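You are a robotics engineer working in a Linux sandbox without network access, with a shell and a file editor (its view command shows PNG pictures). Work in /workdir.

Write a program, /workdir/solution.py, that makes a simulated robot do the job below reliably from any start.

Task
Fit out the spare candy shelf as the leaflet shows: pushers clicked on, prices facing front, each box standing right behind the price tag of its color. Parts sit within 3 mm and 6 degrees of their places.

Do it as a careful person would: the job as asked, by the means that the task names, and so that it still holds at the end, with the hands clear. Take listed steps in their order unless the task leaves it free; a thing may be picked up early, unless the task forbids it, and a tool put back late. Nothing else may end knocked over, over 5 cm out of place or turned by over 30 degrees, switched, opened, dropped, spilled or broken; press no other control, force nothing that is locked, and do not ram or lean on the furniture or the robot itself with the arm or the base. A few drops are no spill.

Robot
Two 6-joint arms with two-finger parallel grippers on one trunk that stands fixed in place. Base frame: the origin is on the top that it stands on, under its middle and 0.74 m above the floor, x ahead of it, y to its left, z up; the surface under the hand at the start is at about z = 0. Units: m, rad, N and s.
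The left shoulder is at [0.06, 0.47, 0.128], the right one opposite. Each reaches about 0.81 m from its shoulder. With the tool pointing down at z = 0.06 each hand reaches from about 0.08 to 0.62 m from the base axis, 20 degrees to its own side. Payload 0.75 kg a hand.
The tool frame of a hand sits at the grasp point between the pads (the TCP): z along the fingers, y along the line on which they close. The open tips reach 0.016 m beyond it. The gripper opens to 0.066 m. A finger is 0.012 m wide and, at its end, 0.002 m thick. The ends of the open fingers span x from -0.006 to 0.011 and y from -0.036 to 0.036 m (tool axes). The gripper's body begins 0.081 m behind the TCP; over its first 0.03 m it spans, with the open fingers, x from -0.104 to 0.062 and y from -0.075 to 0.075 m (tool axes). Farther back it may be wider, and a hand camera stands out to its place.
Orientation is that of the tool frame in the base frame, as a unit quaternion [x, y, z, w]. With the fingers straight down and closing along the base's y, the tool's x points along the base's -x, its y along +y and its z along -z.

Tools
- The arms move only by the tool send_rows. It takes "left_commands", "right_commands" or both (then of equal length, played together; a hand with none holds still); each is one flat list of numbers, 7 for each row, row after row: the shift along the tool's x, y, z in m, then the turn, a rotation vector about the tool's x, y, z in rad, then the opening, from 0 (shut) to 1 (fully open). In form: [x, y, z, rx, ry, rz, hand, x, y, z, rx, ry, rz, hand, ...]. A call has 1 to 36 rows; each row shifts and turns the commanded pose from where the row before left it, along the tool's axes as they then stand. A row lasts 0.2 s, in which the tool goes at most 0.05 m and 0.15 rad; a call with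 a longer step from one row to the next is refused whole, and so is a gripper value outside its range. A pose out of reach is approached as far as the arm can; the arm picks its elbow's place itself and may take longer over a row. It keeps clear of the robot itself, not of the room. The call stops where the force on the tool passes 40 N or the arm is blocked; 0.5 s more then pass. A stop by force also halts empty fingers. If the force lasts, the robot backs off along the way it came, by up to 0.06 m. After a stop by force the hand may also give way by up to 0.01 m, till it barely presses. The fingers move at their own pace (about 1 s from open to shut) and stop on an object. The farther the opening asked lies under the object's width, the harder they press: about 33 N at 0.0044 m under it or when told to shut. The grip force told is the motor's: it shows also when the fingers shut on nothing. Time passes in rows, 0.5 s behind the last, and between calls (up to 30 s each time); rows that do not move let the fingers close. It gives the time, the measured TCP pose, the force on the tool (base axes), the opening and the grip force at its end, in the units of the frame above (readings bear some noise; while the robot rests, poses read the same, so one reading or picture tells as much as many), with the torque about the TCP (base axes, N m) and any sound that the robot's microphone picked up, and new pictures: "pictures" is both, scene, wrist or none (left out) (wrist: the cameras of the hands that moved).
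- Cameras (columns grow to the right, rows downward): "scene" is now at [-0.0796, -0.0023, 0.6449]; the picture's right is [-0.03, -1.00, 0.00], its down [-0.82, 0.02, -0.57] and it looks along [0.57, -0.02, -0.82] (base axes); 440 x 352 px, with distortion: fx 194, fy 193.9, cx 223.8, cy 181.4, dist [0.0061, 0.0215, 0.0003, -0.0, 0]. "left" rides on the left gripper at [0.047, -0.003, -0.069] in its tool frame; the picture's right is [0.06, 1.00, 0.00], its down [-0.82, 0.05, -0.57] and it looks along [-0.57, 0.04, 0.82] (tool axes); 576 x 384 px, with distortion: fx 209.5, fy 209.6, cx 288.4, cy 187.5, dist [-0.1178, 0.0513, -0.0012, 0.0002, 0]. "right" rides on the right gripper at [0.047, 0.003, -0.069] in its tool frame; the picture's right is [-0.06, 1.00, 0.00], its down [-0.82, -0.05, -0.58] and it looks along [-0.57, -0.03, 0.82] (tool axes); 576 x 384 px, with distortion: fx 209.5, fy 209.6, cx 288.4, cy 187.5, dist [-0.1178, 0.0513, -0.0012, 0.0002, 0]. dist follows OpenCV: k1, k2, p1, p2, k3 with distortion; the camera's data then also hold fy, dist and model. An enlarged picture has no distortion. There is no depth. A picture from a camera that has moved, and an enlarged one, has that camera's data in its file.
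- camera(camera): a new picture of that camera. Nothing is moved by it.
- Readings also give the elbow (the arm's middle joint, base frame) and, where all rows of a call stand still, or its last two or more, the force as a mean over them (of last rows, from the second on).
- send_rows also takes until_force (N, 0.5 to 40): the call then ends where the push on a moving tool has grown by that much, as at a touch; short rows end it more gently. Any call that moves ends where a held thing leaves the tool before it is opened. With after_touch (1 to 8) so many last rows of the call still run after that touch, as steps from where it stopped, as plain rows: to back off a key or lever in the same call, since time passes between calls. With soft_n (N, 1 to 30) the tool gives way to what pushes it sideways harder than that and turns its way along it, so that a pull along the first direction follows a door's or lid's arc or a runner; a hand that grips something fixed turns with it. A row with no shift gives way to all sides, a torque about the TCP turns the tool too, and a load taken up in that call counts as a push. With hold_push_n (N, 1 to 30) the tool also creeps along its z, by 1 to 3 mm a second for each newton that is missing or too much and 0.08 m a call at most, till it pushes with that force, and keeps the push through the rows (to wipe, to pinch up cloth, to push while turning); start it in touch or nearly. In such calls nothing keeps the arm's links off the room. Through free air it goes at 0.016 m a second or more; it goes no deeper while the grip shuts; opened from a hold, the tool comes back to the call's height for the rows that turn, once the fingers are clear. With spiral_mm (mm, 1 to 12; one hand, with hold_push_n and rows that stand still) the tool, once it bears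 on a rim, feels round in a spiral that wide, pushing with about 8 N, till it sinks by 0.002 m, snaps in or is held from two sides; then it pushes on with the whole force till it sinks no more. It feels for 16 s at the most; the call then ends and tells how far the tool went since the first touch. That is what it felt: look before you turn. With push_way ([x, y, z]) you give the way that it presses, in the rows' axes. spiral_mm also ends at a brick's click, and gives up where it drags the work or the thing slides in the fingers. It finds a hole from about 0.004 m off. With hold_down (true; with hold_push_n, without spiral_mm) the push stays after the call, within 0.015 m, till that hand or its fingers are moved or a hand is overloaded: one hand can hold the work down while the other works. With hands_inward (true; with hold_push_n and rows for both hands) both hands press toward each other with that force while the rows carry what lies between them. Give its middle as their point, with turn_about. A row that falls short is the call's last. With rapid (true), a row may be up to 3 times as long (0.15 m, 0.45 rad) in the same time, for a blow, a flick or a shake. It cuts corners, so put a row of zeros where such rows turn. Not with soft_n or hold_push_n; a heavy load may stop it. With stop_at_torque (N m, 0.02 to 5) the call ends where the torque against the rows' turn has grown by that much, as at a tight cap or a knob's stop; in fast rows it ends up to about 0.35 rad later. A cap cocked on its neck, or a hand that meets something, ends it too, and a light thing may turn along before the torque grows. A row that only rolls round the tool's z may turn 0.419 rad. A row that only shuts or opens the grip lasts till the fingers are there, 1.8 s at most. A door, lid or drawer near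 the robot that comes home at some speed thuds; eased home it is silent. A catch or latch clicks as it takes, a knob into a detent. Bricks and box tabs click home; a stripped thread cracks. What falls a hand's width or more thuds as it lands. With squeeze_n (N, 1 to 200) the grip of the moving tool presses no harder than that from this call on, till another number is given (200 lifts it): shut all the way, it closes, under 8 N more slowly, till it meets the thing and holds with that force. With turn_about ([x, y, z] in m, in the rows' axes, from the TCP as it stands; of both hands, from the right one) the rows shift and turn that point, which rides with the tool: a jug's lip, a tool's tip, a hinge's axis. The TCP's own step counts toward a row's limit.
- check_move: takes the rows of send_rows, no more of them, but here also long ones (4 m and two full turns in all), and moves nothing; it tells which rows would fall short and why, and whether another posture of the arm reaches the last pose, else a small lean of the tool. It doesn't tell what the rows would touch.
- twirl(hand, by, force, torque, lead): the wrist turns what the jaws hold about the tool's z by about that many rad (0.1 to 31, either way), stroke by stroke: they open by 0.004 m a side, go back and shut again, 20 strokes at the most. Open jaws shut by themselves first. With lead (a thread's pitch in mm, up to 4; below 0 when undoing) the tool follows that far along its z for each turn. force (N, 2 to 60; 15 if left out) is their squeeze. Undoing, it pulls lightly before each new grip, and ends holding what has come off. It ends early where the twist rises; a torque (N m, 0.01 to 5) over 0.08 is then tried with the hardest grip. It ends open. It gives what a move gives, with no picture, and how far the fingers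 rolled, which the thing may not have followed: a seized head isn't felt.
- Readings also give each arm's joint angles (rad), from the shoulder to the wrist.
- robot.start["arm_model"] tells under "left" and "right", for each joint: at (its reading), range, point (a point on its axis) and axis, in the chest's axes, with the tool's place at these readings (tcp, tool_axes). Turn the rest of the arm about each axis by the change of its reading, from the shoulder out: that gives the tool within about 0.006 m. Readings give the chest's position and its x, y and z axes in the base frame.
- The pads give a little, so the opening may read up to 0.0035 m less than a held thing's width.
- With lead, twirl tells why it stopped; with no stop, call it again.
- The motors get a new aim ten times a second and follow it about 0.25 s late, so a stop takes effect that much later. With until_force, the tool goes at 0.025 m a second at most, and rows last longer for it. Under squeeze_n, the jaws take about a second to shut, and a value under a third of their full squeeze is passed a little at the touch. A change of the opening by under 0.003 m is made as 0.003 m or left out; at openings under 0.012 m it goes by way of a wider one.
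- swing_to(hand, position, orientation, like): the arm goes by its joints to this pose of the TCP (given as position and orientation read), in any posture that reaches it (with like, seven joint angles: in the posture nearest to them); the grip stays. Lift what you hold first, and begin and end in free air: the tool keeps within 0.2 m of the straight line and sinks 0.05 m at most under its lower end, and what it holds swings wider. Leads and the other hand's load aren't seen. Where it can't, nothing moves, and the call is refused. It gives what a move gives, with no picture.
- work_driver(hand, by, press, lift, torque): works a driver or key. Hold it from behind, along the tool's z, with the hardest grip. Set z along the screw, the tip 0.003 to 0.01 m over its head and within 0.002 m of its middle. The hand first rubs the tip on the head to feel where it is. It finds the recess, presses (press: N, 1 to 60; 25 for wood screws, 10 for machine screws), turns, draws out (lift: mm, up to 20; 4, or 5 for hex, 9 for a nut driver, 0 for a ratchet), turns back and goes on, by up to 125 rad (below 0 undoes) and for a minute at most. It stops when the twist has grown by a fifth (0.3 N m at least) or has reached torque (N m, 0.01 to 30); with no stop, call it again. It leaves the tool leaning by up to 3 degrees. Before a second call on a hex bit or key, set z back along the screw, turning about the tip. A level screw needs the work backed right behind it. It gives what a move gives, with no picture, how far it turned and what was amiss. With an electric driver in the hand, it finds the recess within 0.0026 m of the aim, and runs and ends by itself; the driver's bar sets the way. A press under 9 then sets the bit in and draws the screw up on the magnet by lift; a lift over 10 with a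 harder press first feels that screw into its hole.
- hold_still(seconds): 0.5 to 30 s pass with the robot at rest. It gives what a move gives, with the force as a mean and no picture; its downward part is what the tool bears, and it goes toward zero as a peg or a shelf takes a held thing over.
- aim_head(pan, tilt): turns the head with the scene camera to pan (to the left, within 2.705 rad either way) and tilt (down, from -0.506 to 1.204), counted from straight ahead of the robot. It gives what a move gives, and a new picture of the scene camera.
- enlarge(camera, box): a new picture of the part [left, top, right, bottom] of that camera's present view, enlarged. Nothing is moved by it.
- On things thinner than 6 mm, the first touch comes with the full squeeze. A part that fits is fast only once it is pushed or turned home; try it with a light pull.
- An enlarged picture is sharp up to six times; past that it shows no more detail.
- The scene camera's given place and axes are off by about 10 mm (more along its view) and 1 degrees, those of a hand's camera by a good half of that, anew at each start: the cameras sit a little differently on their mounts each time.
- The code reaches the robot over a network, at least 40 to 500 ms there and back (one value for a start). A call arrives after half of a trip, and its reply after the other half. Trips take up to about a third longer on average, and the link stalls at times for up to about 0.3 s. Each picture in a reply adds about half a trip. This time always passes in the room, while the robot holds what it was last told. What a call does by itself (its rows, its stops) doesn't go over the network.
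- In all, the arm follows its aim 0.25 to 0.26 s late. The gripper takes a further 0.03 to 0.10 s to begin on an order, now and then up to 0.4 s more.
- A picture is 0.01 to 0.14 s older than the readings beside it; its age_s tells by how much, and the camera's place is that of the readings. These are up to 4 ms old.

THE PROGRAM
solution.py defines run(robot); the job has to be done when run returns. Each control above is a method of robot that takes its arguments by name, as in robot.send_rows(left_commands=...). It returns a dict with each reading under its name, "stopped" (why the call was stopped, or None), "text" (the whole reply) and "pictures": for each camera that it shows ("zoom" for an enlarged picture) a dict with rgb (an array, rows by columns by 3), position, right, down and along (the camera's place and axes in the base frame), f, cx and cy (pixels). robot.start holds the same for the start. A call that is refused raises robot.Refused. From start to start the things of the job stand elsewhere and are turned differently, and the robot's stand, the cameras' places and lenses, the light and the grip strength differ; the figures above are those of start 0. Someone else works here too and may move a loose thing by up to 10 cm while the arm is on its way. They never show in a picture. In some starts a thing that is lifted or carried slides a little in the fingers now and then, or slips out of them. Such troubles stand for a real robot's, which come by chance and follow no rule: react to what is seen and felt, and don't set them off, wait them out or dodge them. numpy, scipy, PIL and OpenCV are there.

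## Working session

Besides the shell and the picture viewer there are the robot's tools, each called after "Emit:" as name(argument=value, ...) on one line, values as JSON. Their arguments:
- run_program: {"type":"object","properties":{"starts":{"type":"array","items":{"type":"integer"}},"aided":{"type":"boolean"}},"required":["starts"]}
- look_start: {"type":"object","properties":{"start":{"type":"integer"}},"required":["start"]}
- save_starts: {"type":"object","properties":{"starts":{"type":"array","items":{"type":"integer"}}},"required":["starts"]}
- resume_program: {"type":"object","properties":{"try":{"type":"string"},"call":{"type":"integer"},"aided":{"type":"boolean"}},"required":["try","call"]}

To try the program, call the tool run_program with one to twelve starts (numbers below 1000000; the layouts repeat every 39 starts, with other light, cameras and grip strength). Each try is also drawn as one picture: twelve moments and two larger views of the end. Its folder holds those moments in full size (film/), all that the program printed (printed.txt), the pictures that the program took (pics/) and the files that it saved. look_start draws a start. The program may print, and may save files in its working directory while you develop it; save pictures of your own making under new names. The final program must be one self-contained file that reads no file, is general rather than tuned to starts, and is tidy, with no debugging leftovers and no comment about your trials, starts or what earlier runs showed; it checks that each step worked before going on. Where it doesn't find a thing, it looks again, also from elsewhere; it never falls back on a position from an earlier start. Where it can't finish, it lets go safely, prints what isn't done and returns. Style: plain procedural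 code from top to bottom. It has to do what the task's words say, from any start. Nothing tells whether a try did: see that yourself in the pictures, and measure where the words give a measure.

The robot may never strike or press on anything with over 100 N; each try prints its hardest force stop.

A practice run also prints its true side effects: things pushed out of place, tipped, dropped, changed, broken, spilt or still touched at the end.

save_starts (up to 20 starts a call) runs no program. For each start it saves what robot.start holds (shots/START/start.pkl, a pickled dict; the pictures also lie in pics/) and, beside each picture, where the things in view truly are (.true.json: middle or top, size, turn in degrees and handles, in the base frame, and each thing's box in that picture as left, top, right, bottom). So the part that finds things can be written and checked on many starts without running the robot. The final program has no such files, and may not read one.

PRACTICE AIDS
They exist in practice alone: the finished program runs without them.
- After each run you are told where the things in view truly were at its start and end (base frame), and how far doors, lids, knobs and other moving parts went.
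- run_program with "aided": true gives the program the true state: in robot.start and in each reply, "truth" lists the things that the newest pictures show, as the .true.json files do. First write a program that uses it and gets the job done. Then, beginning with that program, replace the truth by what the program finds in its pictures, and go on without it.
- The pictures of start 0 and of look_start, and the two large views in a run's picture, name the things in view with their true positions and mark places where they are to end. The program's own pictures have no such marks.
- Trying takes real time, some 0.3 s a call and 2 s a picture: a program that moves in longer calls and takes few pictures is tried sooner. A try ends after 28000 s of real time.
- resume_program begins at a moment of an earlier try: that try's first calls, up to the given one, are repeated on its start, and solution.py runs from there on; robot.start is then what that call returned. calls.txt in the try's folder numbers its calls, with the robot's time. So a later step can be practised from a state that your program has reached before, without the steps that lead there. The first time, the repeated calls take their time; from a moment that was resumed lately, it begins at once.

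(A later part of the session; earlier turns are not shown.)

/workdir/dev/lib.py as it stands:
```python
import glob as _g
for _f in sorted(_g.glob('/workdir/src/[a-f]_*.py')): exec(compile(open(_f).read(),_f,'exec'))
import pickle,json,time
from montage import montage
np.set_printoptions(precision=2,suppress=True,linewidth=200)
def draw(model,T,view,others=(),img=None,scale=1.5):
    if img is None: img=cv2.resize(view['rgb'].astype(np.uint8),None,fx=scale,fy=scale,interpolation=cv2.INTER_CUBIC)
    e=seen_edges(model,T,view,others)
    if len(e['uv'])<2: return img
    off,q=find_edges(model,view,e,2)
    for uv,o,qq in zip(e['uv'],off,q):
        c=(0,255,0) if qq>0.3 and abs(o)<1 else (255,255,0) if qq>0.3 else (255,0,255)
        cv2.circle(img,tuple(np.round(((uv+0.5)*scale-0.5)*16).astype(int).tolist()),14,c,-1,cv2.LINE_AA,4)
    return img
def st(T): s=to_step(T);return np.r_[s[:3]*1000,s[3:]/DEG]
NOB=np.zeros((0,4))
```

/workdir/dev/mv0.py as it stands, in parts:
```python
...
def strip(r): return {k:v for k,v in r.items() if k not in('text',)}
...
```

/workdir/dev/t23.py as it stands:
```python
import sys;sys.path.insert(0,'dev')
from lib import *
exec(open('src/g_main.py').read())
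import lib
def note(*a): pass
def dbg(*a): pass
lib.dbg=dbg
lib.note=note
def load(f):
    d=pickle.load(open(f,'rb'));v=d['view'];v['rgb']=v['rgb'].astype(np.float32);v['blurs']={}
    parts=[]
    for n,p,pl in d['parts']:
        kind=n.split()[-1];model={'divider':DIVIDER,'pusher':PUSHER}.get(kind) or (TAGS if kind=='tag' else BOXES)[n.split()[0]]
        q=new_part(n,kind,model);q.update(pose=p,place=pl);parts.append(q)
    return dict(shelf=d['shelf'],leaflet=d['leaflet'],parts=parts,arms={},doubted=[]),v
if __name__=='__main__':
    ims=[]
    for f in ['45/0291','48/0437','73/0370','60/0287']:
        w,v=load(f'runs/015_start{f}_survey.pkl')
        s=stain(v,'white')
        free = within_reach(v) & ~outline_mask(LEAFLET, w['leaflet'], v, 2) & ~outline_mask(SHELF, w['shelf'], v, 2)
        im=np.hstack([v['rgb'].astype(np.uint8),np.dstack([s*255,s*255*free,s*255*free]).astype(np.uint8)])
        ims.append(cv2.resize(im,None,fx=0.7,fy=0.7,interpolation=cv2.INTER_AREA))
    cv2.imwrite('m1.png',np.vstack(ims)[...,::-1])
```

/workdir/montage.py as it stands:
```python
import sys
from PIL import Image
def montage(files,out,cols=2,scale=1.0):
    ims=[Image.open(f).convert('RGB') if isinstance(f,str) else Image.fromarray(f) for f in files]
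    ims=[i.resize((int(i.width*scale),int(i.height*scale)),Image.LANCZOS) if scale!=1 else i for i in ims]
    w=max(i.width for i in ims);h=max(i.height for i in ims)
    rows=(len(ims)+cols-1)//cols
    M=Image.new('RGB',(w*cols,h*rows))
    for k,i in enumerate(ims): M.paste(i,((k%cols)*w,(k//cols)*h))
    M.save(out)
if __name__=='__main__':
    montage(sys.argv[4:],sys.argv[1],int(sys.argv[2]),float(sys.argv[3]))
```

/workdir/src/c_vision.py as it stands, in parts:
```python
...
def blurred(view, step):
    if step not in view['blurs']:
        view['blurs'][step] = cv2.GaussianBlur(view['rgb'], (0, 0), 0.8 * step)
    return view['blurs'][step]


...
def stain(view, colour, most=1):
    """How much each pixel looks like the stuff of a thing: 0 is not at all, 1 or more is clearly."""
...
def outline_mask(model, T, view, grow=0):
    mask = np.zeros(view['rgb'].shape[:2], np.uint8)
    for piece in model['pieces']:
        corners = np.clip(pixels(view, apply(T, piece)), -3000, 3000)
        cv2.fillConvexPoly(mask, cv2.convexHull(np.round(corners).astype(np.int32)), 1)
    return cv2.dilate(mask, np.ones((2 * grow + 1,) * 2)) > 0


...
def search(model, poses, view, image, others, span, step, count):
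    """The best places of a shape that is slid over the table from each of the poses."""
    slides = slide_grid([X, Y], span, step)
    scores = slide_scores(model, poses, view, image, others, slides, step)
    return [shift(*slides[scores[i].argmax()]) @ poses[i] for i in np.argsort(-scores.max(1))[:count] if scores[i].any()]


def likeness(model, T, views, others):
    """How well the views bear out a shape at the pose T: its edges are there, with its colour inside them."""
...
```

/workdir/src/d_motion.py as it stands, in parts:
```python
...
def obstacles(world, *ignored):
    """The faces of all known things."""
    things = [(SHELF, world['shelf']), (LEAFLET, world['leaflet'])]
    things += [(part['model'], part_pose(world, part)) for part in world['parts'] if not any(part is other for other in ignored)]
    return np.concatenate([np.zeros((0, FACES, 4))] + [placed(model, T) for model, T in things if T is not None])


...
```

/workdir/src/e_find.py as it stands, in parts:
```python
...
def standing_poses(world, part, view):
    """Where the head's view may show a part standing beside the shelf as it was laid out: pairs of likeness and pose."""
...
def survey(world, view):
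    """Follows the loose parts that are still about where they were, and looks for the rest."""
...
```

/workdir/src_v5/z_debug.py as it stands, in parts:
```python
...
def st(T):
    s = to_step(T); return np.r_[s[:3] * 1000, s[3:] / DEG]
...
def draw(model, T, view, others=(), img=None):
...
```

```bash
cd /workdir && awk '/PLAN red price/,/PLAN green price/' runs/021_start126/log.txt | grep -v "view\|shelf 0" | cut -c1-130 | head -90; echo; awk '/PLAN red price/,/PLAN green price/' runs/021_start129/log.txt | grep "NOT IN\|grip\|done" | cut -c1-130; grep -h -B1 "NOT IN" runs/021_start1{17,27}/log.txt | cut -c1-130
```

```text
PLAN red price tag 14.5 [('right', 285), ('left', 349), ('right', 291)] 640.6
   0375_take red price tag like 0.84 moved [-1.4  0.6 -0.4 -0.1 -0.4 -0.4] 657.3
   0377_take red price tag like 0.82 moved [ 0.5 -0.1  0.1 -0.1 -0.6  0.1] 660.2
   closed 0.0019 [0.3 0.2 1.2 0.  0.2 0.1]
   0384_grip red price tag like 0.87 moved [ 0.3 -0.1  2.6 -0.  -0.8 -0.1] 675.9
   0387_take red price tag like 0.85 moved [ 0.5 -0.3  2.3  0.6  0.4 -0.3] 684.9
   0390_take red price tag like 0.85 moved [-0.3  0.5  0.3  0.1 -0.1  0. ] 689.4
   closed 0.0019 [ 0.6 -0.3  1.3 -0.2  0.2 -0.1]
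   0400_grip red price tag like 0.73 moved [ 1.6 -0.1  2.2 -0.1  0.6  0.9] 716.1
   0403_take red price tag like 0.86 moved [-1.1  0.1  0.1 -0.1  0.1 -0.3] 722.7
   0407_take red price tag like 0.75 moved [ 0.3  0.1 -0.1 -0.2 -0.2 -0. ] 728.8
   closed 0.0019 [ 0.5 -0.1  1.4 -0.2  0.1 -0.3]
   0419_grip red price tag like 0.83 moved [-0.4  0.4  0.7 -0.8  2.9 -0.4] 757.3
   0433_grip red price tag like 0.86 moved [-0.4 -0.3 -0.3  0.3 -0.   0.1] 776.8
     lower [ 0.5 -0.1  0.4 -0.2 -0. ] z 27.4 [ 5.2 13.2 -0.4] 
     lower [ 0.3  0.3  0.5 -0.2 -0. ] z 26.4 [ 4.9 12.   0.1] 
     lower [-0.2 -0.7  0.4 -0.1 -0. ] z 22.7 [ 4.8 12.8 -0.1] 
     lower [-0.1 -0.1  0.7 -0.2 -0. ] z 20.8 [ 3.6 10.7  0.2] 
     lower [-0.1 -0.7  0.7 -0.2 -0. ] z 18.4 [3.4 8.3 0.1] 
     lower [-0.  -0.   0.9 -0.2 -0. ] z 18.6 [-0.6 -3.6 -0.5] 
     lower [-0.  -0.   0.9 -0.2 -0. ] z 18.6 [-2.1 -7.8 -0. ] 
     lower [-0.1  0.8  1.  -0.2 -0.1] z 18.2 [ -3.1 -11.5   0.2] 
     lower [-0.1  0.4  1.  -0.2 -0.1] z 17.2 [2.7 6.9 0.9] 
     lower [ 0.   0.9  1.1 -0.2 -0.1] z 17.4 [2.7 6.  1.6] 
     lower [-0.   0.8  1.2 -0.2 -0.1] z 17.3 [3.4 8.1 4.5] 
     lower [ 0.1  0.7  1.5 -0.2 -0.1] z 17.1 [3.3 8.4 5. ] 
   NOT IN [ 0.1  0.7  9.1  1.5 -0.2 -0.1]
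   0452_grip red price tag like 0.85 moved [ 0.2 -0.1  0.   0.  -0.2  0.1] 802.8
     lower [ 0.8  1.3  0.9 -0.2 -0.5] z 20.0 [2.6 9.9 0.3] 
     lower [ 0.3  0.5  0.9 -0.2 -0.6] z 17.2 [ 4.4 11.6  0.8] 
     lower [ 0.2  0.6  1.  -0.2 -0.6] z 17.0 [ 4.2 11.2  1.9] 
     lower [ 0.3  0.6  1.2 -0.2 -0.6] z 17.0 [4.  9.7 3.4] 
     lower [ 0.2  0.6  1.5 -0.3 -0.6] z 16.9 [3.5 9.8 3.4] 
     lower [ 0.3  0.6  1.6 -0.3 -0.6] z 16.8 [3.3 8.8 4.5] 
     lower [ 0.2  0.5  1.7 -0.3 -0.6] z 16.7 [2.9 7.1 5.7] 
   NOT IN [ 0.2  0.5  8.7  1.7 -0.3 -0.6]
   0466_grip red price tag like 0.85 moved [-0.   0.2  0.1  0.3  0.   0.1] 820.8
     lower [-0.1  2.2  1.4 -0.6 -1.1] z 21.6 [2.6 6.7 1.2] 
     lower [-0.1  0.4  1.2 -0.6 -1.2] z 17.2 [ 3.7 10.2  2.6] 
     lower [-0.2  0.6  1.5 -0.6 -1.2] z 17.1 [ 3.4 10.4  3.2] 
     lower [-0.2  0.6  1.5 -0.6 -1.1] z 17.1 [2.8 8.7 4.9] 
     lower [-0.3  0.6  1.8 -0.5 -1.1] z 16.9 [2.3 8.2 5.4] 
     lower [-0.3  0.5  2.1 -0.6 -1.1] z 16.7 [2.  7.7 6. ] 
     lower [-0.2  0.5  2.1 -0.6 -1. ] z 16.6 [1.7 6.2 7.3] 
   NOT IN [ 0.1  0.8  8.6  2.1 -0.6 -1. ]
   0481_grip red price tag like 0.87 moved [ 0.  -0.4 -0.1  0.4 -0.7  0.6] 840.3
   0490_grip red price tag like 0.85 moved [-0.1  0.1  0.2  0.3  0.2 -0. ] 851.3
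     lower [ 0.9 -0.6 -0.4 -0.3 -0.9] z 26.3 [-0.4 -2.7  1.4] 
     lower [-0.  -0.6 -0.5 -0.3 -0.8] z 24.4 [-0.6 -3.1  1.4] 
     lower [ 0.2 -0.1 -0.5 -0.3 -0.9] z 22.2 [-0.2 -2.5  2.1] 
     lower [ 0.  -0.2 -0.6 -0.3 -0.9] z 19.7 [-0.7 -3.5  1.4] 
     lower [-0.5  0.4 -0.5 -0.3 -0.9] z 19.9 [ 0.3 -1.3  2.1] 
     lower [-1.   0.6 -0.4 -0.3 -0.8] z 19.2 [0.4 3.1 2.8] 
     lower [ 0.3  0.5 -0.3 -0.3 -0.8] z 17.9 [1.5 4.5 3.7] 
     lower [ 0.4  0.8 -0.2 -0.3 -0.8] z 17.9 [ 0.1 -1.3  2.7] 
     lower [ 0.3  0.9 -0.1 -0.4 -0.8] z 17.7 [2.5 6.2 7.1] 
   NOT IN [ 0.3  0.8  9.7 -0.1 -0.4 -1.7]
   0507_grip red price tag like 0.84 moved [ 0.1  0.  -0.2 -0.3  0.1 -0.4] 873.6
     lower [ 0.5  1.2 -1.3 -0.  -0.7] z 25.7 [1.8 3.8 0.6] 
     lower [ 0.5  1.  -1.3 -0.  -0.7] z 24.7 [3.6 8.9 1.1] 
     lower [-0.  -0.6 -1.6 -0.  -0.7] z 20.5 [ 4.1 10.1  0.3] 
     lower [-0.1  0.5 -1.2 -0.  -0.7] z 19.8 [3.3 8.9 0.5] 
     lower [ 0.2  0.5 -1.1 -0.  -0.7] z 18.4 [3.1 8.3 0.8] 
     lower [ 0.5  0.8 -1.  -0.2 -0.7] z 18.0 [3.5 8.4 2. ] 
     lower [ 0.6  1.  -0.8 -0.2 -0.7] z 17.8 [ 4.4 11.2  4. ] 
     lower [ 0.4  1.  -0.7 -0.2 -0.7] z 17.8 [3.8 9.4 5.4] 
     lower [ 0.6  1.  -0.3 -0.3 -0.7] z 17.8 [3.7 9.6 5.3] 
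     lower [ 0.7  1.   0.  -0.4 -0.8] z 17.6 [ 4.3 10.4  5.7] 
   NOT IN [ 0.4  0.7  9.6  0.  -0.4 -1.7]
   0527_grip red price tag like 0.83 moved [ 0.1  0.2  0.1 -0.5 -0.  -0.2] 900.7
     lower [ 0.8  0.8 -1.5  0.4 -0.6] z 22.1 [ 2.7 10.   0.4] 
     lower [ 0.8 -0.2 -1.6  0.4 -0.7] z 19.5 [ 4.3 11.4  0. ] 
     lower [-0.5 -0.1 -1.4  0.4 -0.6] z 17.9 [ 4.1 12.3  1.8] 
     lower [-0.4  0.2 -1.2  0.3 -0.5] z 17.8 [ 2.8 11.   3.3] 
     lower [-0.4  0.7 -1.   0.3 -0.4] z 17.7 [1.9 8.6 4.7] 
     lower [-0.3  0.8 -0.8  0.3 -0.4] z 17.6 [1.9 8.9 5.5] 
   NOT IN [ 0.   0.3  9.6 -0.8  0.3 -1.4]
   0541_grip red price tag like 0.84 moved [ 0.1  0.2  0.1  0.1  0.1 -0.1] 918.9
   0550_grip red price tag like 0.85 moved [-0.3 -0.1  0.1  0.1 -0.1  0.1] 930.7
     lower [ 0.4  1.1  0.4 -0.3 -0. ] z 29.2 [0.5 2.8 2.2] 
     lower [ 0.1 -0.4  0.1 -0.2 -0.1] z 26.7 [0.8 5.2 1.6] 
     lower [ 0.8 -0.4  0.  -0.2 -0. ] z 24.5 [-1.6 -2.7  2. ] 
     lower [ 0.9 -0.3 -0.  -0.2 -0.2] z 23.0 [-1.1 -5.1  1.2] 
     lower [ 0.8 -1.  -0.3 -0.2 -0.1] z 20.9 [-1.8 -7.1  1. ] 
     lower [-0.2  0.3 -0.2 -0.2 -0.3] z 18.3 [-2.2 -8.6  0.1] 
     lower [-0.2  0.2 -0.1 -0.2 -0.3] z 16.9 [2.5 6.6 0.7] 
     lower [-0.3  0.1  0.  -0.2 -0.3] z 14.4 [3.1 6.8 1. ] 
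     lower [-0.3  0.6  0.2 -0.2 -0.3] z 14.6 [1.2 2.2 1.9] 
     lower [-0.3  0.4  0.3 -0.3 -0.3] z 12.6 [2.1 4.6 1.8] 
     lower [-0.4 -0.2  0.3 -0.3 -0.4] z 9.5 [1.9 3.9 1.6] 

   0426_grip red price tag like 0.86 moved [-0.4 -0.4  0.7 -1.1  0.5  0.4] 884.6
   0434_grip red price tag like 0.87 moved [ 0.2 -0.2  0.3 -0.5  0.  -0.2] 895.3
   NOT IN [-0.3  0.7  9.  -0.3  0.8  0.4]
   0450_grip red price tag like 0.88 moved [-0.2  0.   0.  -0.1  0.2 -0.1] 919.7
   NOT IN [-0.5  1.   8.9 -0.2  0.9  0.6]
   0462_grip red price tag like 0.88 moved [-0.1 -0.1 -0.1 -0.4  0.1 -0.1] 937.0
   NOT IN [ 0.2  0.1  9.9 -0.7  1.5  0.4]
   0472_grip red price tag like 0.86 moved [ 0.1 -0.  -0.2  0.  -0.2  0.1] 950.7
   0487_grip red price tag like 0.89 moved [ 0.2 -0.1  0.2 -0.1  0.2 -0.1] 976.9
   NOT IN [-0.6  1.1  9.3 -0.1 -0.  -1. ]
   0501_grip red price tag like 0.87 moved [-0.1 -0.  -0.2  0.3 -0.1  0.1] 998.0
   0518_grip red price tag like 0.79 moved [0.2 0.  0.1 0.3 0.4 0. ] 1023.7
   0525_done red price tag like 0.81 off [-0.9  0.5 -0.2 -0.2 -0.5 -0.8] 1034.0
     lower [ 0.3  0.  -0.1 -0.6 -0.3] z 17.6 [ 1.2 -0.3 10.9] 
   NOT IN [ 0.3  0.   9.6 -0.1 -0.6 -0.3]
--
     lower [ 0.2  1.1  0.8  0.2 -1. ] z 17.6 [3.5 8.1 7.4] 
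   NOT IN [ 0.2  1.1  9.6  0.8  0.2 -1. ]
```

```bash
cd /workdir && cat > dev/t53.py <<'E'
import glob,re,numpy as np,sys
np.set_printoptions(precision=1,suppress=True,linewidth=200)
kind=sys.argv[1];Z0=float(sys.argv[2])
ok=[];n=0;tries=[]
for f in sorted(glob.glob('runs/01[5-8]_*/log.txt')+glob.glob('runs/02[1-9]_*/log.txt')):
    cur=None;L=[];k=0
    for l in open(f):
        if l.startswith('PLAN'): cur=l if kind in l else None;L=[];k=0
        if not cur: continue
        if l.strip().startswith('lower'):
            m=re.findall(r'\[([^\]]*)\]',l);L.append([float(x) for x in m[0].split()]+[float(re.search(r'z (\S+)',l)[1])]+[float(x) for x in m[1].split()])
        if 'NOT IN' in l:
            a=np.array(L);e=np.array([float(x) for x in re.findall(r'\[([^\]]*)\]',l)[0].split()])
            if len(a):
              i=np.argmax(a[:,5]<a[-1,5]+0.9)
              print(f[5:-8],cur.split()[1],k,'end',e,'droll %.1f'%(a[-1,2]-a[i,2]),'first y %.1f'%(a[i,1]+e[1]-a[-1,1]),'Fy',a[-1,7])
            L=[];k+=1
        if '_done' in l:
            a=np.array(L);tries.append(k)
            if k==0 and len(a): ok.append(a[np.argmax(a[:,5]<Z0)][:5])
ok=np.array(ok);print(len(ok),ok.mean(0),ok.std(0),np.percentile(ok[:,1],[2,10,50,90,98]),np.bincount(tries))
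E
python3 dev/t53.py tag 16.5
```

```text
015_start31 green 0 end [ 0.5  0.9 10.1 -0.1 -0.1 -0. ] droll 0.2 first y 0.2 Fy 4.8
015_start31 yellow 0 end [ 0.2  0.7 10.   0.9  0.4 -0.1] droll 0.0 first y 0.8 Fy 2.4
015_start50 yellow 0 end [-0.   0.4  9.5 -0.6  0.4  0.8] droll 0.2 first y -0.8 Fy -11.2
015_start50 yellow 1 end [-0.2  1.  10.1 -0.5  0.6  1. ] droll 0.5 first y -0.8 Fy 3.8
015_start51 yellow 0 end [ 0.2  0.4  9.8 -0.  -0.1  0.3] droll 0.1 first y 0.4 Fy -2.1
016_start50 yellow 0 end [ 0.1  0.8  9.7  0.6  0.4 -0.6] droll 0.4 first y 0.1 Fy 3.8
016_start50 yellow 1 end [ 0.1 -0.1  8.7  0.9  0.1 -1.3] droll 0.1 first y 0.8 Fy 3.2
016_start7 green 0 end [ 0.2  0.4  9.9 -0.3  0.8  0.1] droll 0.2 first y -0.4 Fy 2.8
017_start16 yellow 0 end [ 0.6  1.  10.2  0.4  0.1 -0.6] droll 0.5 first y 0.3 Fy 3.5
017_start19 yellow 0 end [0.1 2.4 0.2 2.3 0.2 0.7] droll 0.2 first y 1.7 Fy -7.8
017_start20 red 0 end [-0.3  1.   9.5  0.3  0.6 -0. ] droll 0.2 first y 0.0 Fy 4.7
017_start20 red 0 end [ 0.2 -0.8  9.6 -0.4  0.3 -0.8] droll -0.4 first y -0.7 Fy -3.0
017_start20 red 1 end [-0.3 -0.5  9.7 -0.2  0.6 -1. ] droll 0.0 first y -0.7 Fy -2.5
017_start22 red 0 end [-0.3  1.1  9.5  0.5 -0.6  0.4] droll 0.1 first y 0.9 Fy 7.2
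017_start22 green 0 end [ 0.3 -0.1 10.  -0.3  0.7  0. ] droll 0.2 first y -0.1 Fy 6.5
017_start23 green 0 end [-0.3  0.6 10.3  0.3  0.5 -0. ] droll 0.4 first y 0.6 Fy 7.0
017_start23 green 1 end [-0.5 -0.2  8.8 -0.1  0.6 -0.4] droll 0.1 first y -0.9 Fy 4.5
017_start23 green 2 end [-0.3  0.4  8.6 -0.1  0.5 -0.2] droll 0.1 first y 0.0 Fy 5.1
017_start23 green 3 end [-0.4 -0.6  8.5 -0.5  0.7 -0.4] droll 0.0 first y -0.6 Fy 5.2
017_start23 green 4 end [ 0.  -0.2  9.9 -0.4  0.1 -0.5] droll 0.0 first y -0.3 Fy -8.7
017_start23 green 5 end [ 0.2 -0.6  9.  -0.4  0.3 -0.6] droll 0.1 first y -0.7 Fy 6.0
017_start23 green 6 end [-0.3  0.9 10.9 -1.   0.1 -0.7] droll 0.1 first y 0.9 Fy 5.1
017_start23 green 7 end [-0.   0.6  9.5 -0.9  0.1 -0.6] droll 0.2 first y -0.3 Fy -6.1
017_start23 green 8 end [-0.   0.3 10.3  1.   0.3  0.1] droll 0.1 first y -0.1 Fy -3.2
017_start23 green 9 end [ 0.9  0.4 11.2  0.6  0.7  0.2] droll 0.1 first y 0.3 Fy 3.1
017_start23 green 10 end [ 0.1 -0.3  9.8 -0.2  0.8  0.1] droll 0.1 first y -0.3 Fy 6.4
017_start23 green 11 end [ 0.1 -1.1 10.3 -0.1  0.7  0.2] droll 0.1 first y -0.9 Fy 7.2
017_start23 green 0 end [ 0.4  0.8 11.2  0.9 -0.1  0.6] droll 0.2 first y 0.9 Fy 5.9
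017_start23 green 1 end [ 0.6  0.7 11.3  0.5  0.1  0.4] droll 0.1 first y 0.8 Fy 6.6
017_start23 green 2 end [ 0.4  0.3 11.3  0.6  0.2  0.4] droll 0.2 first y 0.2 Fy 5.0
017_start23 green 3 end [ 0.6  0.4 10.9  0.8  0.   0.3] droll 0.3 first y 0.5 Fy 7.3
017_start26 green 0 end [ 0.1  0.1 10.  -0.3  0.5  0.3] droll 0.1 first y 0.4 Fy -10.5
017_start26 green 1 end [ 0.3  0.4 10.5 -0.1  0.4  0. ] droll 0.3 first y 1.0 Fy 5.9
017_start26 green 2 end [ 0.1  1.1 10.3 -0.3  0.4  0.6] droll 0.0 first y 1.0 Fy 4.6
018_start18 green 0 end [0.3 0.5 9.6 0.3 0.1 0.5] droll 0.0 first y 0.6 Fy 3.1
018_start29 yellow 0 end [ 0.2  0.5 10.1 -0.6 -0.  -0.7] droll 0.5 first y -0.3 Fy 3.3
018_start3 green 0 end [-0.3  0.6  9.9  0.1 -0.2  0.5] droll 0.0 first y 0.6 Fy 5.2
018_start3 green 1 end [ 0.1  0.5 10.  -0.1 -0.2  0.2] droll 0.6 first y -0.8 Fy 6.3
018_start33 yellow 0 end [0.1 0.6 9.7 0.  0.3 0.2] droll 0.0 first y 0.6 Fy 2.6
018_start37 red 0 end [-0.1  0.3  9.2  0.4  1.  -0.3] droll 0.1 first y 0.4 Fy 9.4
018_start38 green 0 end [0.4 0.9 9.7 0.  0.2 0.2] droll 0.5 first y -0.6 Fy 5.1
021_start117 green 0 end [ 0.3  0.   9.6 -0.1 -0.6 -0.3] droll 0.0 first y 0.0 Fy -0.3
021_start118 red 0 end [ 0.1  0.1  4.4 -0.3 -0.2 -0.2] droll 0.7 first y -1.1 Fy 9.1
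021_start118 red 1 end [ 0.3 -0.4  2.7  0.4 -0.3 -0.1] droll 0.4 first y -0.9 Fy 10.3
021_start118 red 2 end [ 0.4  0.4  2.9  0.5 -0.9 -0.1] droll 1.1 first y -0.2 Fy 6.2
021_start126 red 0 end [ 0.1  0.7  9.1  1.5 -0.2 -0.1] droll 0.5 first y 0.4 Fy 8.4
021_start126 red 1 end [ 0.2  0.5  8.7  1.7 -0.3 -0.6] droll 0.8 first y 0.5 Fy 7.1
021_start126 red 2 end [ 0.1  0.8  8.6  2.1 -0.6 -1. ] droll 0.9 first y 0.7 Fy 6.2
021_start126 red 3 end [ 0.3  0.8  9.7 -0.1 -0.4 -1.7] droll 0.2 first y 0.4 Fy 6.2
021_start126 red 4 end [ 0.4  0.7  9.6  0.  -0.4 -1.7] droll 1.1 first y 0.2 Fy 10.4
021_start126 red 5 end [ 0.   0.3  9.6 -0.8  0.3 -1.4] droll 0.6 first y -0.6 Fy 8.9
021_start126 yellow 0 end [ 0.1  0.1 10.1 -0.2  0.5  0.7] droll 0.1 first y 0.5 Fy 2.7
021_start127 red 0 end [ 0.2  1.1  9.6  0.8  0.2 -1. ] droll 0.0 first y 1.2 Fy 8.1
021_start129 red 0 end [-0.3  0.7  9.  -0.3  0.8  0.4] droll 0.1 first y 0.6 Fy 3.5
021_start129 red 1 end [-0.5  1.   8.9 -0.2  0.9  0.6] droll 0.2 first y 0.8 Fy 4.9
021_start129 red 2 end [ 0.2  0.1  9.9 -0.7  1.5  0.4] droll 0.1 first y 0.0 Fy 7.5
021_start129 red 3 end [-0.6  1.1  9.3 -0.1 -0.  -1. ] droll 0.1 first y 1.1 Fy 4.0
107 [-0.2 -0.1 -0.   0.3 -0.1] [0.3 0.4 0.5 0.4 0.5] [-0.8 -0.6 -0.1  0.5  0.7] [107  17   4   2   2   0   1]
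```

```bash
cd /workdir && sed -n '180,198p' runs/021_start118/log.txt | cut -c1-200; grep -n -B14 -A3 "ASTRAY" runs/021_start118/log.txt | grep -v "view" | cut -c1-160; ls runs/021_start118/*survey* runs/021_start122/*survey.pkl runs/021_start124/*survey.pkl; python3 montage.py /tmp/sv.png 2 0.75 runs/021_start118/0320_survey.jpg runs/021_start118/033*_survey.jpg runs/021_start122/006*_survey.jpg runs/021_start124/006*_survey.jpg
```

```text
     press 25 [62.   0.5 10.1  0.2 -1.3 -1.3] [-10.95, -4.9, 22.09] 
  !! call 305 528.1 None {'heard': 'snap'}
     press 29 [62.5  0.9  9.5  0.6 -1.7 -1.4] [-9.23, -9.22, 25.61] {'heard': 'snap'}
    shelf 0.78 [0.5 0.5 0. ]
   0314_stock divider like 0.86 off [-0.1  0.  -0.1 -0.  -0.2  0. ] 548.2
   0314_stock divider like 0.90 off [ 0.3  0.  -0.6 -0.   0.7 -0. ] 548.2
PLAN pusher inf [] 548.2
TROUBLE no way was found to take the pusher to its place [548.2, 320] 
    shelf 0.78 [-0.1  0.1  0. ]
   0322_stock divider like 0.87 off [-0.   0.  -0.3 -0.  -0.1  0. ] 548.2
   0322_stock divider like 0.90 off [ 0.2  0.  -0.4 -0.   0.6 -0. ] 548.2
PLAN pusher 7.4 [('left', 117), ('right', 27)] 548.2
   0331_take pusher like 0.72 moved [ 0.4  0.8 -0.2  0.1  0.1  0.3] 561.9
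   0333_take pusher like 0.70 moved [ 0.1 -0.1 -0.3 -0.  -0.1  0. ] 564.6
   closed 0.0292 [ 0.5  0.3 -0.1 -0.5  0.2 -0.2]
   0340_grip pusher like 0.59 moved [-0.1  0.3 -0.2  0.4  0.   0.4] 579.8
   0343_take pusher like 0.69 moved [-0.5  0.5  0.8  0.3  0.2  0.1] 589.0
   0347_take pusher like 0.72 moved [-0.1 -0.  -0.   0.1 -0.1 -0.2] 594.7
   closed 0.0028 [ 0.7 -0.8 -0.2 -0.8 -0.2 -0.1]
519-   0797_grip green box like 0.58 moved [ 0.  -0.1  0.5 -0.2 -0.1  0.3] 1221.7
520-    shelf 0.71 [-0. -0. -0.]
524-   0804_done green box like 0.71 off [1.7 0.7 0.  0.  0.  1.3] 1229.4
525-    shelf 0.70 [0. 0. 0.]
526-   0809_stock divider like 0.86 off [-0.1  0.  -0.3 -0.  -0.2  0. ] 1242.4
527-   0809_stock divider like 0.89 off [ 0.2  0.  -0.6 -0.   0.6 -0. ] 1242.4
528-   0809_stock red price tag like 0.71 off [ 0.1  0.2  0.2 -0.5  0.6 -0. ] 1242.4
529-   0809_stock green price tag like 0.82 off [ 0.1  0.1  0.  -0.3  0.5  0. ] 1242.4
530-   0809_stock yellow price tag like 0.87 off [-0.7  0.4 -0.1 -0.5 -2.8 -0. ] 1242.4
531-   0809_stock red box like 0.81 off [1.1 1.  0.  0.  0.  1.2] 1242.4
532-   0809_stock green box like 0.78 off [ 2.3  0.7 -0.  -0.   0.   1. ] 1242.4
533:   ASTRAY green box
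534-PLAN yellow box 2.2 [('right', 45)] 1242.4
535-   0818_take yellow box like 0.76 moved [-0.2  0.1  0.3  0.2 -0.  -0.2] 1250.0
536-   0820_take yellow box like 0.83 moved [-0.2  0.2 -0.4  0.   0.  -0. ] 1252.7
runs/021_start118/0065_survey.jpg
runs/021_start118/0065_survey.pkl
runs/021_start118/0137_survey.jpg
runs/021_start118/0205_survey.jpg
runs/021_start118/0259_survey.jpg
runs/021_start118/0320_survey.jpg
runs/021_start118/0328_survey.jpg
runs/021_start118/0399_survey.jpg
runs/021_start118/0555_survey.jpg
runs/021_start118/0624_survey.jpg
runs/021_start118/0686_survey.jpg
runs/021_start118/0748_survey.jpg
runs/021_start118/0815_survey.jpg
runs/021_start118/0872_survey.jpg
runs/021_start118/0935_survey.jpg
runs/021_start122/0063_survey.pkl
runs/021_start124/0061_survey.pklTraceback (most recent call last):
  File "/workdir/montage.py", line 12, in <module>
    montage(sys.argv[4:],sys.argv[1],int(sys.argv[2]),float(sys.argv[3]))
    ~~~~~~~^^^^^^^^^^^^^^^^^^^^^^^^^^^^^^^^^^^^^^^^^^^^^^^^^^^^^^^^^^^^^^
  File "/workdir/montage.py", line 4, in montage
    ims=[Image.open(f).convert('RGB') if isinstance(f,str) else Image.fromarray(f) for f in files]
         ~~~~~~~~~~^^^
    fp = builtins.open(filename, "rb")
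FileNotFoundError: [Errno 2] No such file or directory: 'runs/021_start118/033*_survey.jpg'
```

View /tmp/sv.png

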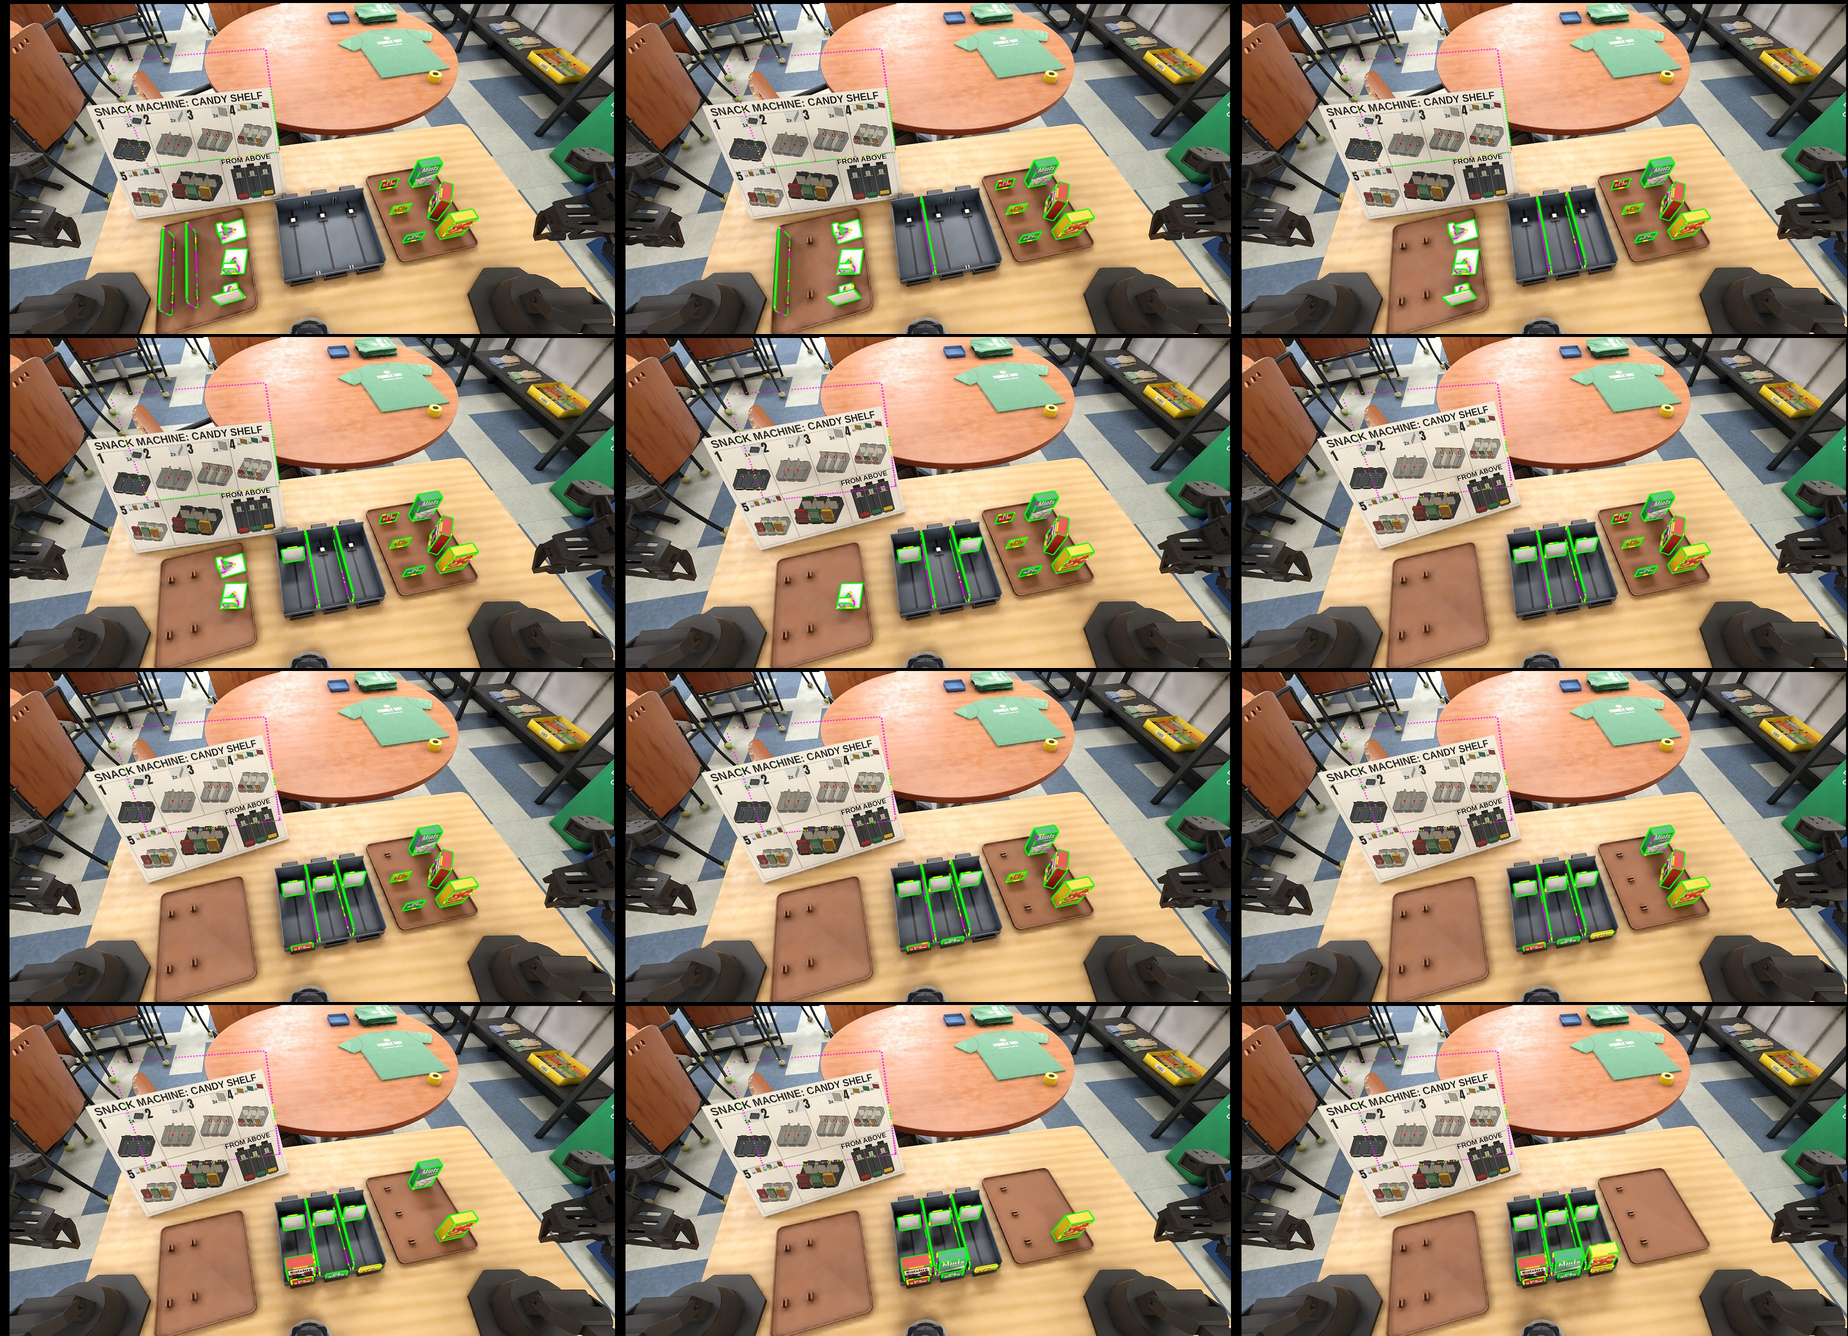

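```bash
cd /workdir && python3 - <<'E'
from PIL import Image
import numpy as np
from montage import montage
ims=[np.array(Image.open(f'runs/021_start{f}_survey.jpg').crop(b)) for f,b in [('118/0065',(250,250,650,500)),('118/0320',(250,250,650,500)),('118/0328',(250,250,650,500)),('122/0063',(700,250,1100,500)),('124/0061',(700,250,1100,500))]]
montage(ims,'/tmp/sv2.png',3,1.2)
E
```

```text
(no output)
```

View /tmp/sv2.png

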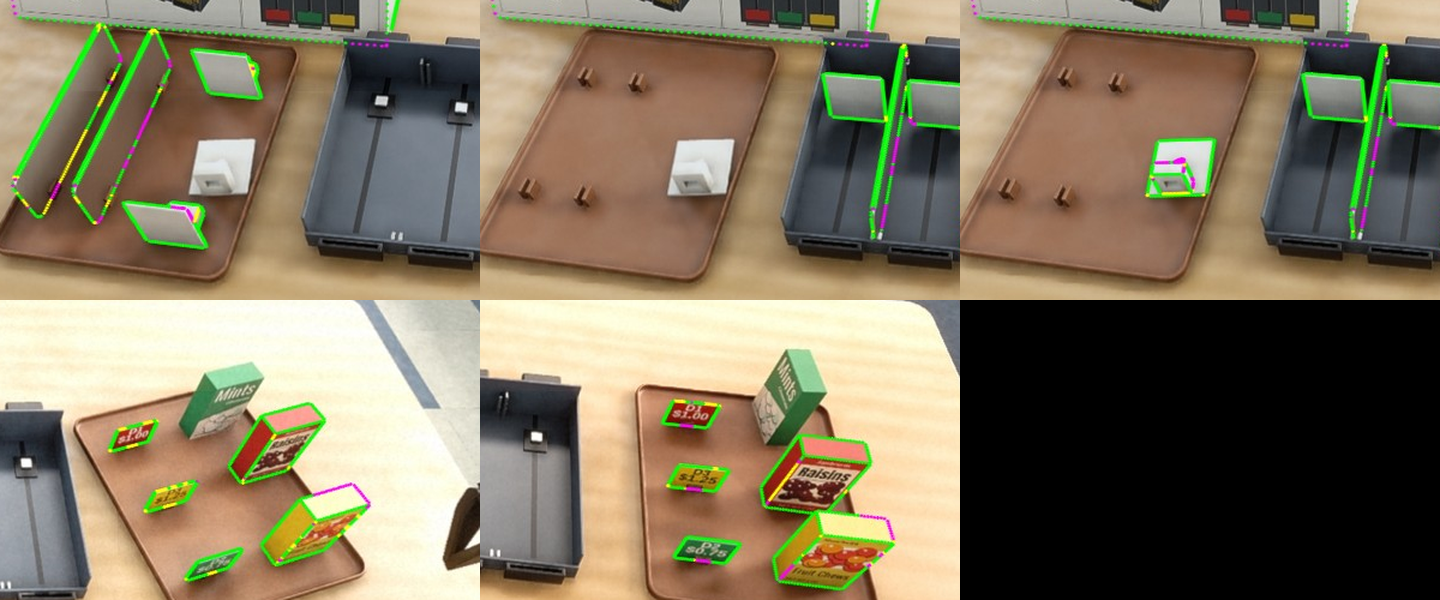

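```bash
cd /workdir && cat > dev/t54.py <<'E'
from t23 import *
ims=[]
w,v=load('runs/021_start118/0065_survey.pkl')
img=None
for p in w['parts'][2:5]:
    print(st(p['pose']),likeness(p['model'],p['pose'],[v],obstacles(w,p)));img=draw(p['model'],p['pose'],v,obstacles(w,p),img,1)
ims.append(img)
p=w['parts'][4];p['pose']=None
for s,T in standing_poses(w,p,v)[:8]:print(s,st(T))
for q in w['parts']:q['pose']=None
survey(w,v)
for p in w['parts'][2:5]: print(st(p['pose']))
for f in ['122/0063','124/0061']:
    w,v=load(f'runs/021_start{f}_survey.pkl')
    p=w['parts'][9];r=standing_poses(w,p,v)
    print(f,[(round(s,2),st(T)) for s,T in r[:2]])
    img=draw(p['model'],r[0][1],v,obstacles(w,p),None,3)[750:1350,2400:3100]
    s=cv2.resize(stain(v,'green'),None,fx=3,fy=3)[750:1350,2400:3100]
    ims.append(np.hstack([img,np.dstack([s*255]*3).astype(np.uint8)]))
    m=outline_mask(p['model'],r[0][1],v);r_,g,b=np.log(blurred(v,1)[m]+15).T
    print('warm',np.percentile(r_-g,[10,30,50,70,90]),'sunny',np.percentile(g-b,[10,30,50,70,90]))
montage(ims,'m1.png',1,0.8)
E
python3 dev/t54.py; ls runs/021_start118/pics | head -20
```

```text
[478.93 227.66   4.15   0.05   0.09  -8.01] 0.7341106707053362
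[304.98 253.42   4.23   0.18   0.33  -7.84] 0.6625724901230897
[616.02  93.33  24.2   -5.08 -89.9   -5.06] 0.5764028520956084
0.5820135326273586 [615.91  93.36  24.2   -5.07 -89.9   -5.06]
0.563547911688319 [ 338.34  227.07   23.53 -126.9    -2.26 -126.58]
0.5635362907188779 [ 338.34  227.06   23.53 -126.9    -2.26 -126.57]
0.5635268920479072 [ 338.34  227.06   23.54 -126.91   -2.26 -126.57]
0.563487473860467 [ 338.33  227.06   23.54 -126.91   -2.26 -126.57]
0.5634633408647544 [ 338.33  227.06   23.54 -126.91   -2.26 -126.57]
0.5634453480623245 [ 338.33  227.06   23.54 -126.91   -2.26 -126.57]
0.5634442527286684 [ 338.34  227.06   23.54 -126.91   -2.26 -126.57]
[478.93 227.66   4.16   0.05   0.09  -8.  ]
[304.98 253.41   4.22   0.16   0.33  -7.85]
[615.91  93.36  24.2   -5.07 -89.9   -5.06]
122/0063 [(np.float64(0.47), array([ 443.77, -354.44,    3.25,   -0.46,   -0.27,   18.07])), (np.float64(0.47), array([ 443.77, -354.43,    3.26,   -0.46,   -0.28,   18.07]))]
warm [-0.7  -0.35 -0.25 -0.04  0.12] sunny [0.13 0.19 0.23 0.33 0.44]
124/0061 [(np.float64(0.41), array([ 441.14, -428.51,    3.13,   -0.3 ,    0.34,   87.2 ])), (np.float64(0.41), array([ 441.09, -428.48,    3.15,   -0.28,    0.35,   87.19]))]
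warm [-0.58 -0.32 -0.23 -0.01  0.13] sunny [0.16 0.26 0.28 0.43 0.58]
000_left.json
000_left.png
000_right.json
000_right.png
000_scene.json
000_scene.png
004_scene.json
004_scene.png
005_zoom.json
005_zoom.png
006_zoom.json
006_zoom.png
007_zoom.json
007_zoom.png
008_zoom.json
008_zoom.png
009_zoom.json
009_zoom.png
010_zoom.json
010_zoom.png
```

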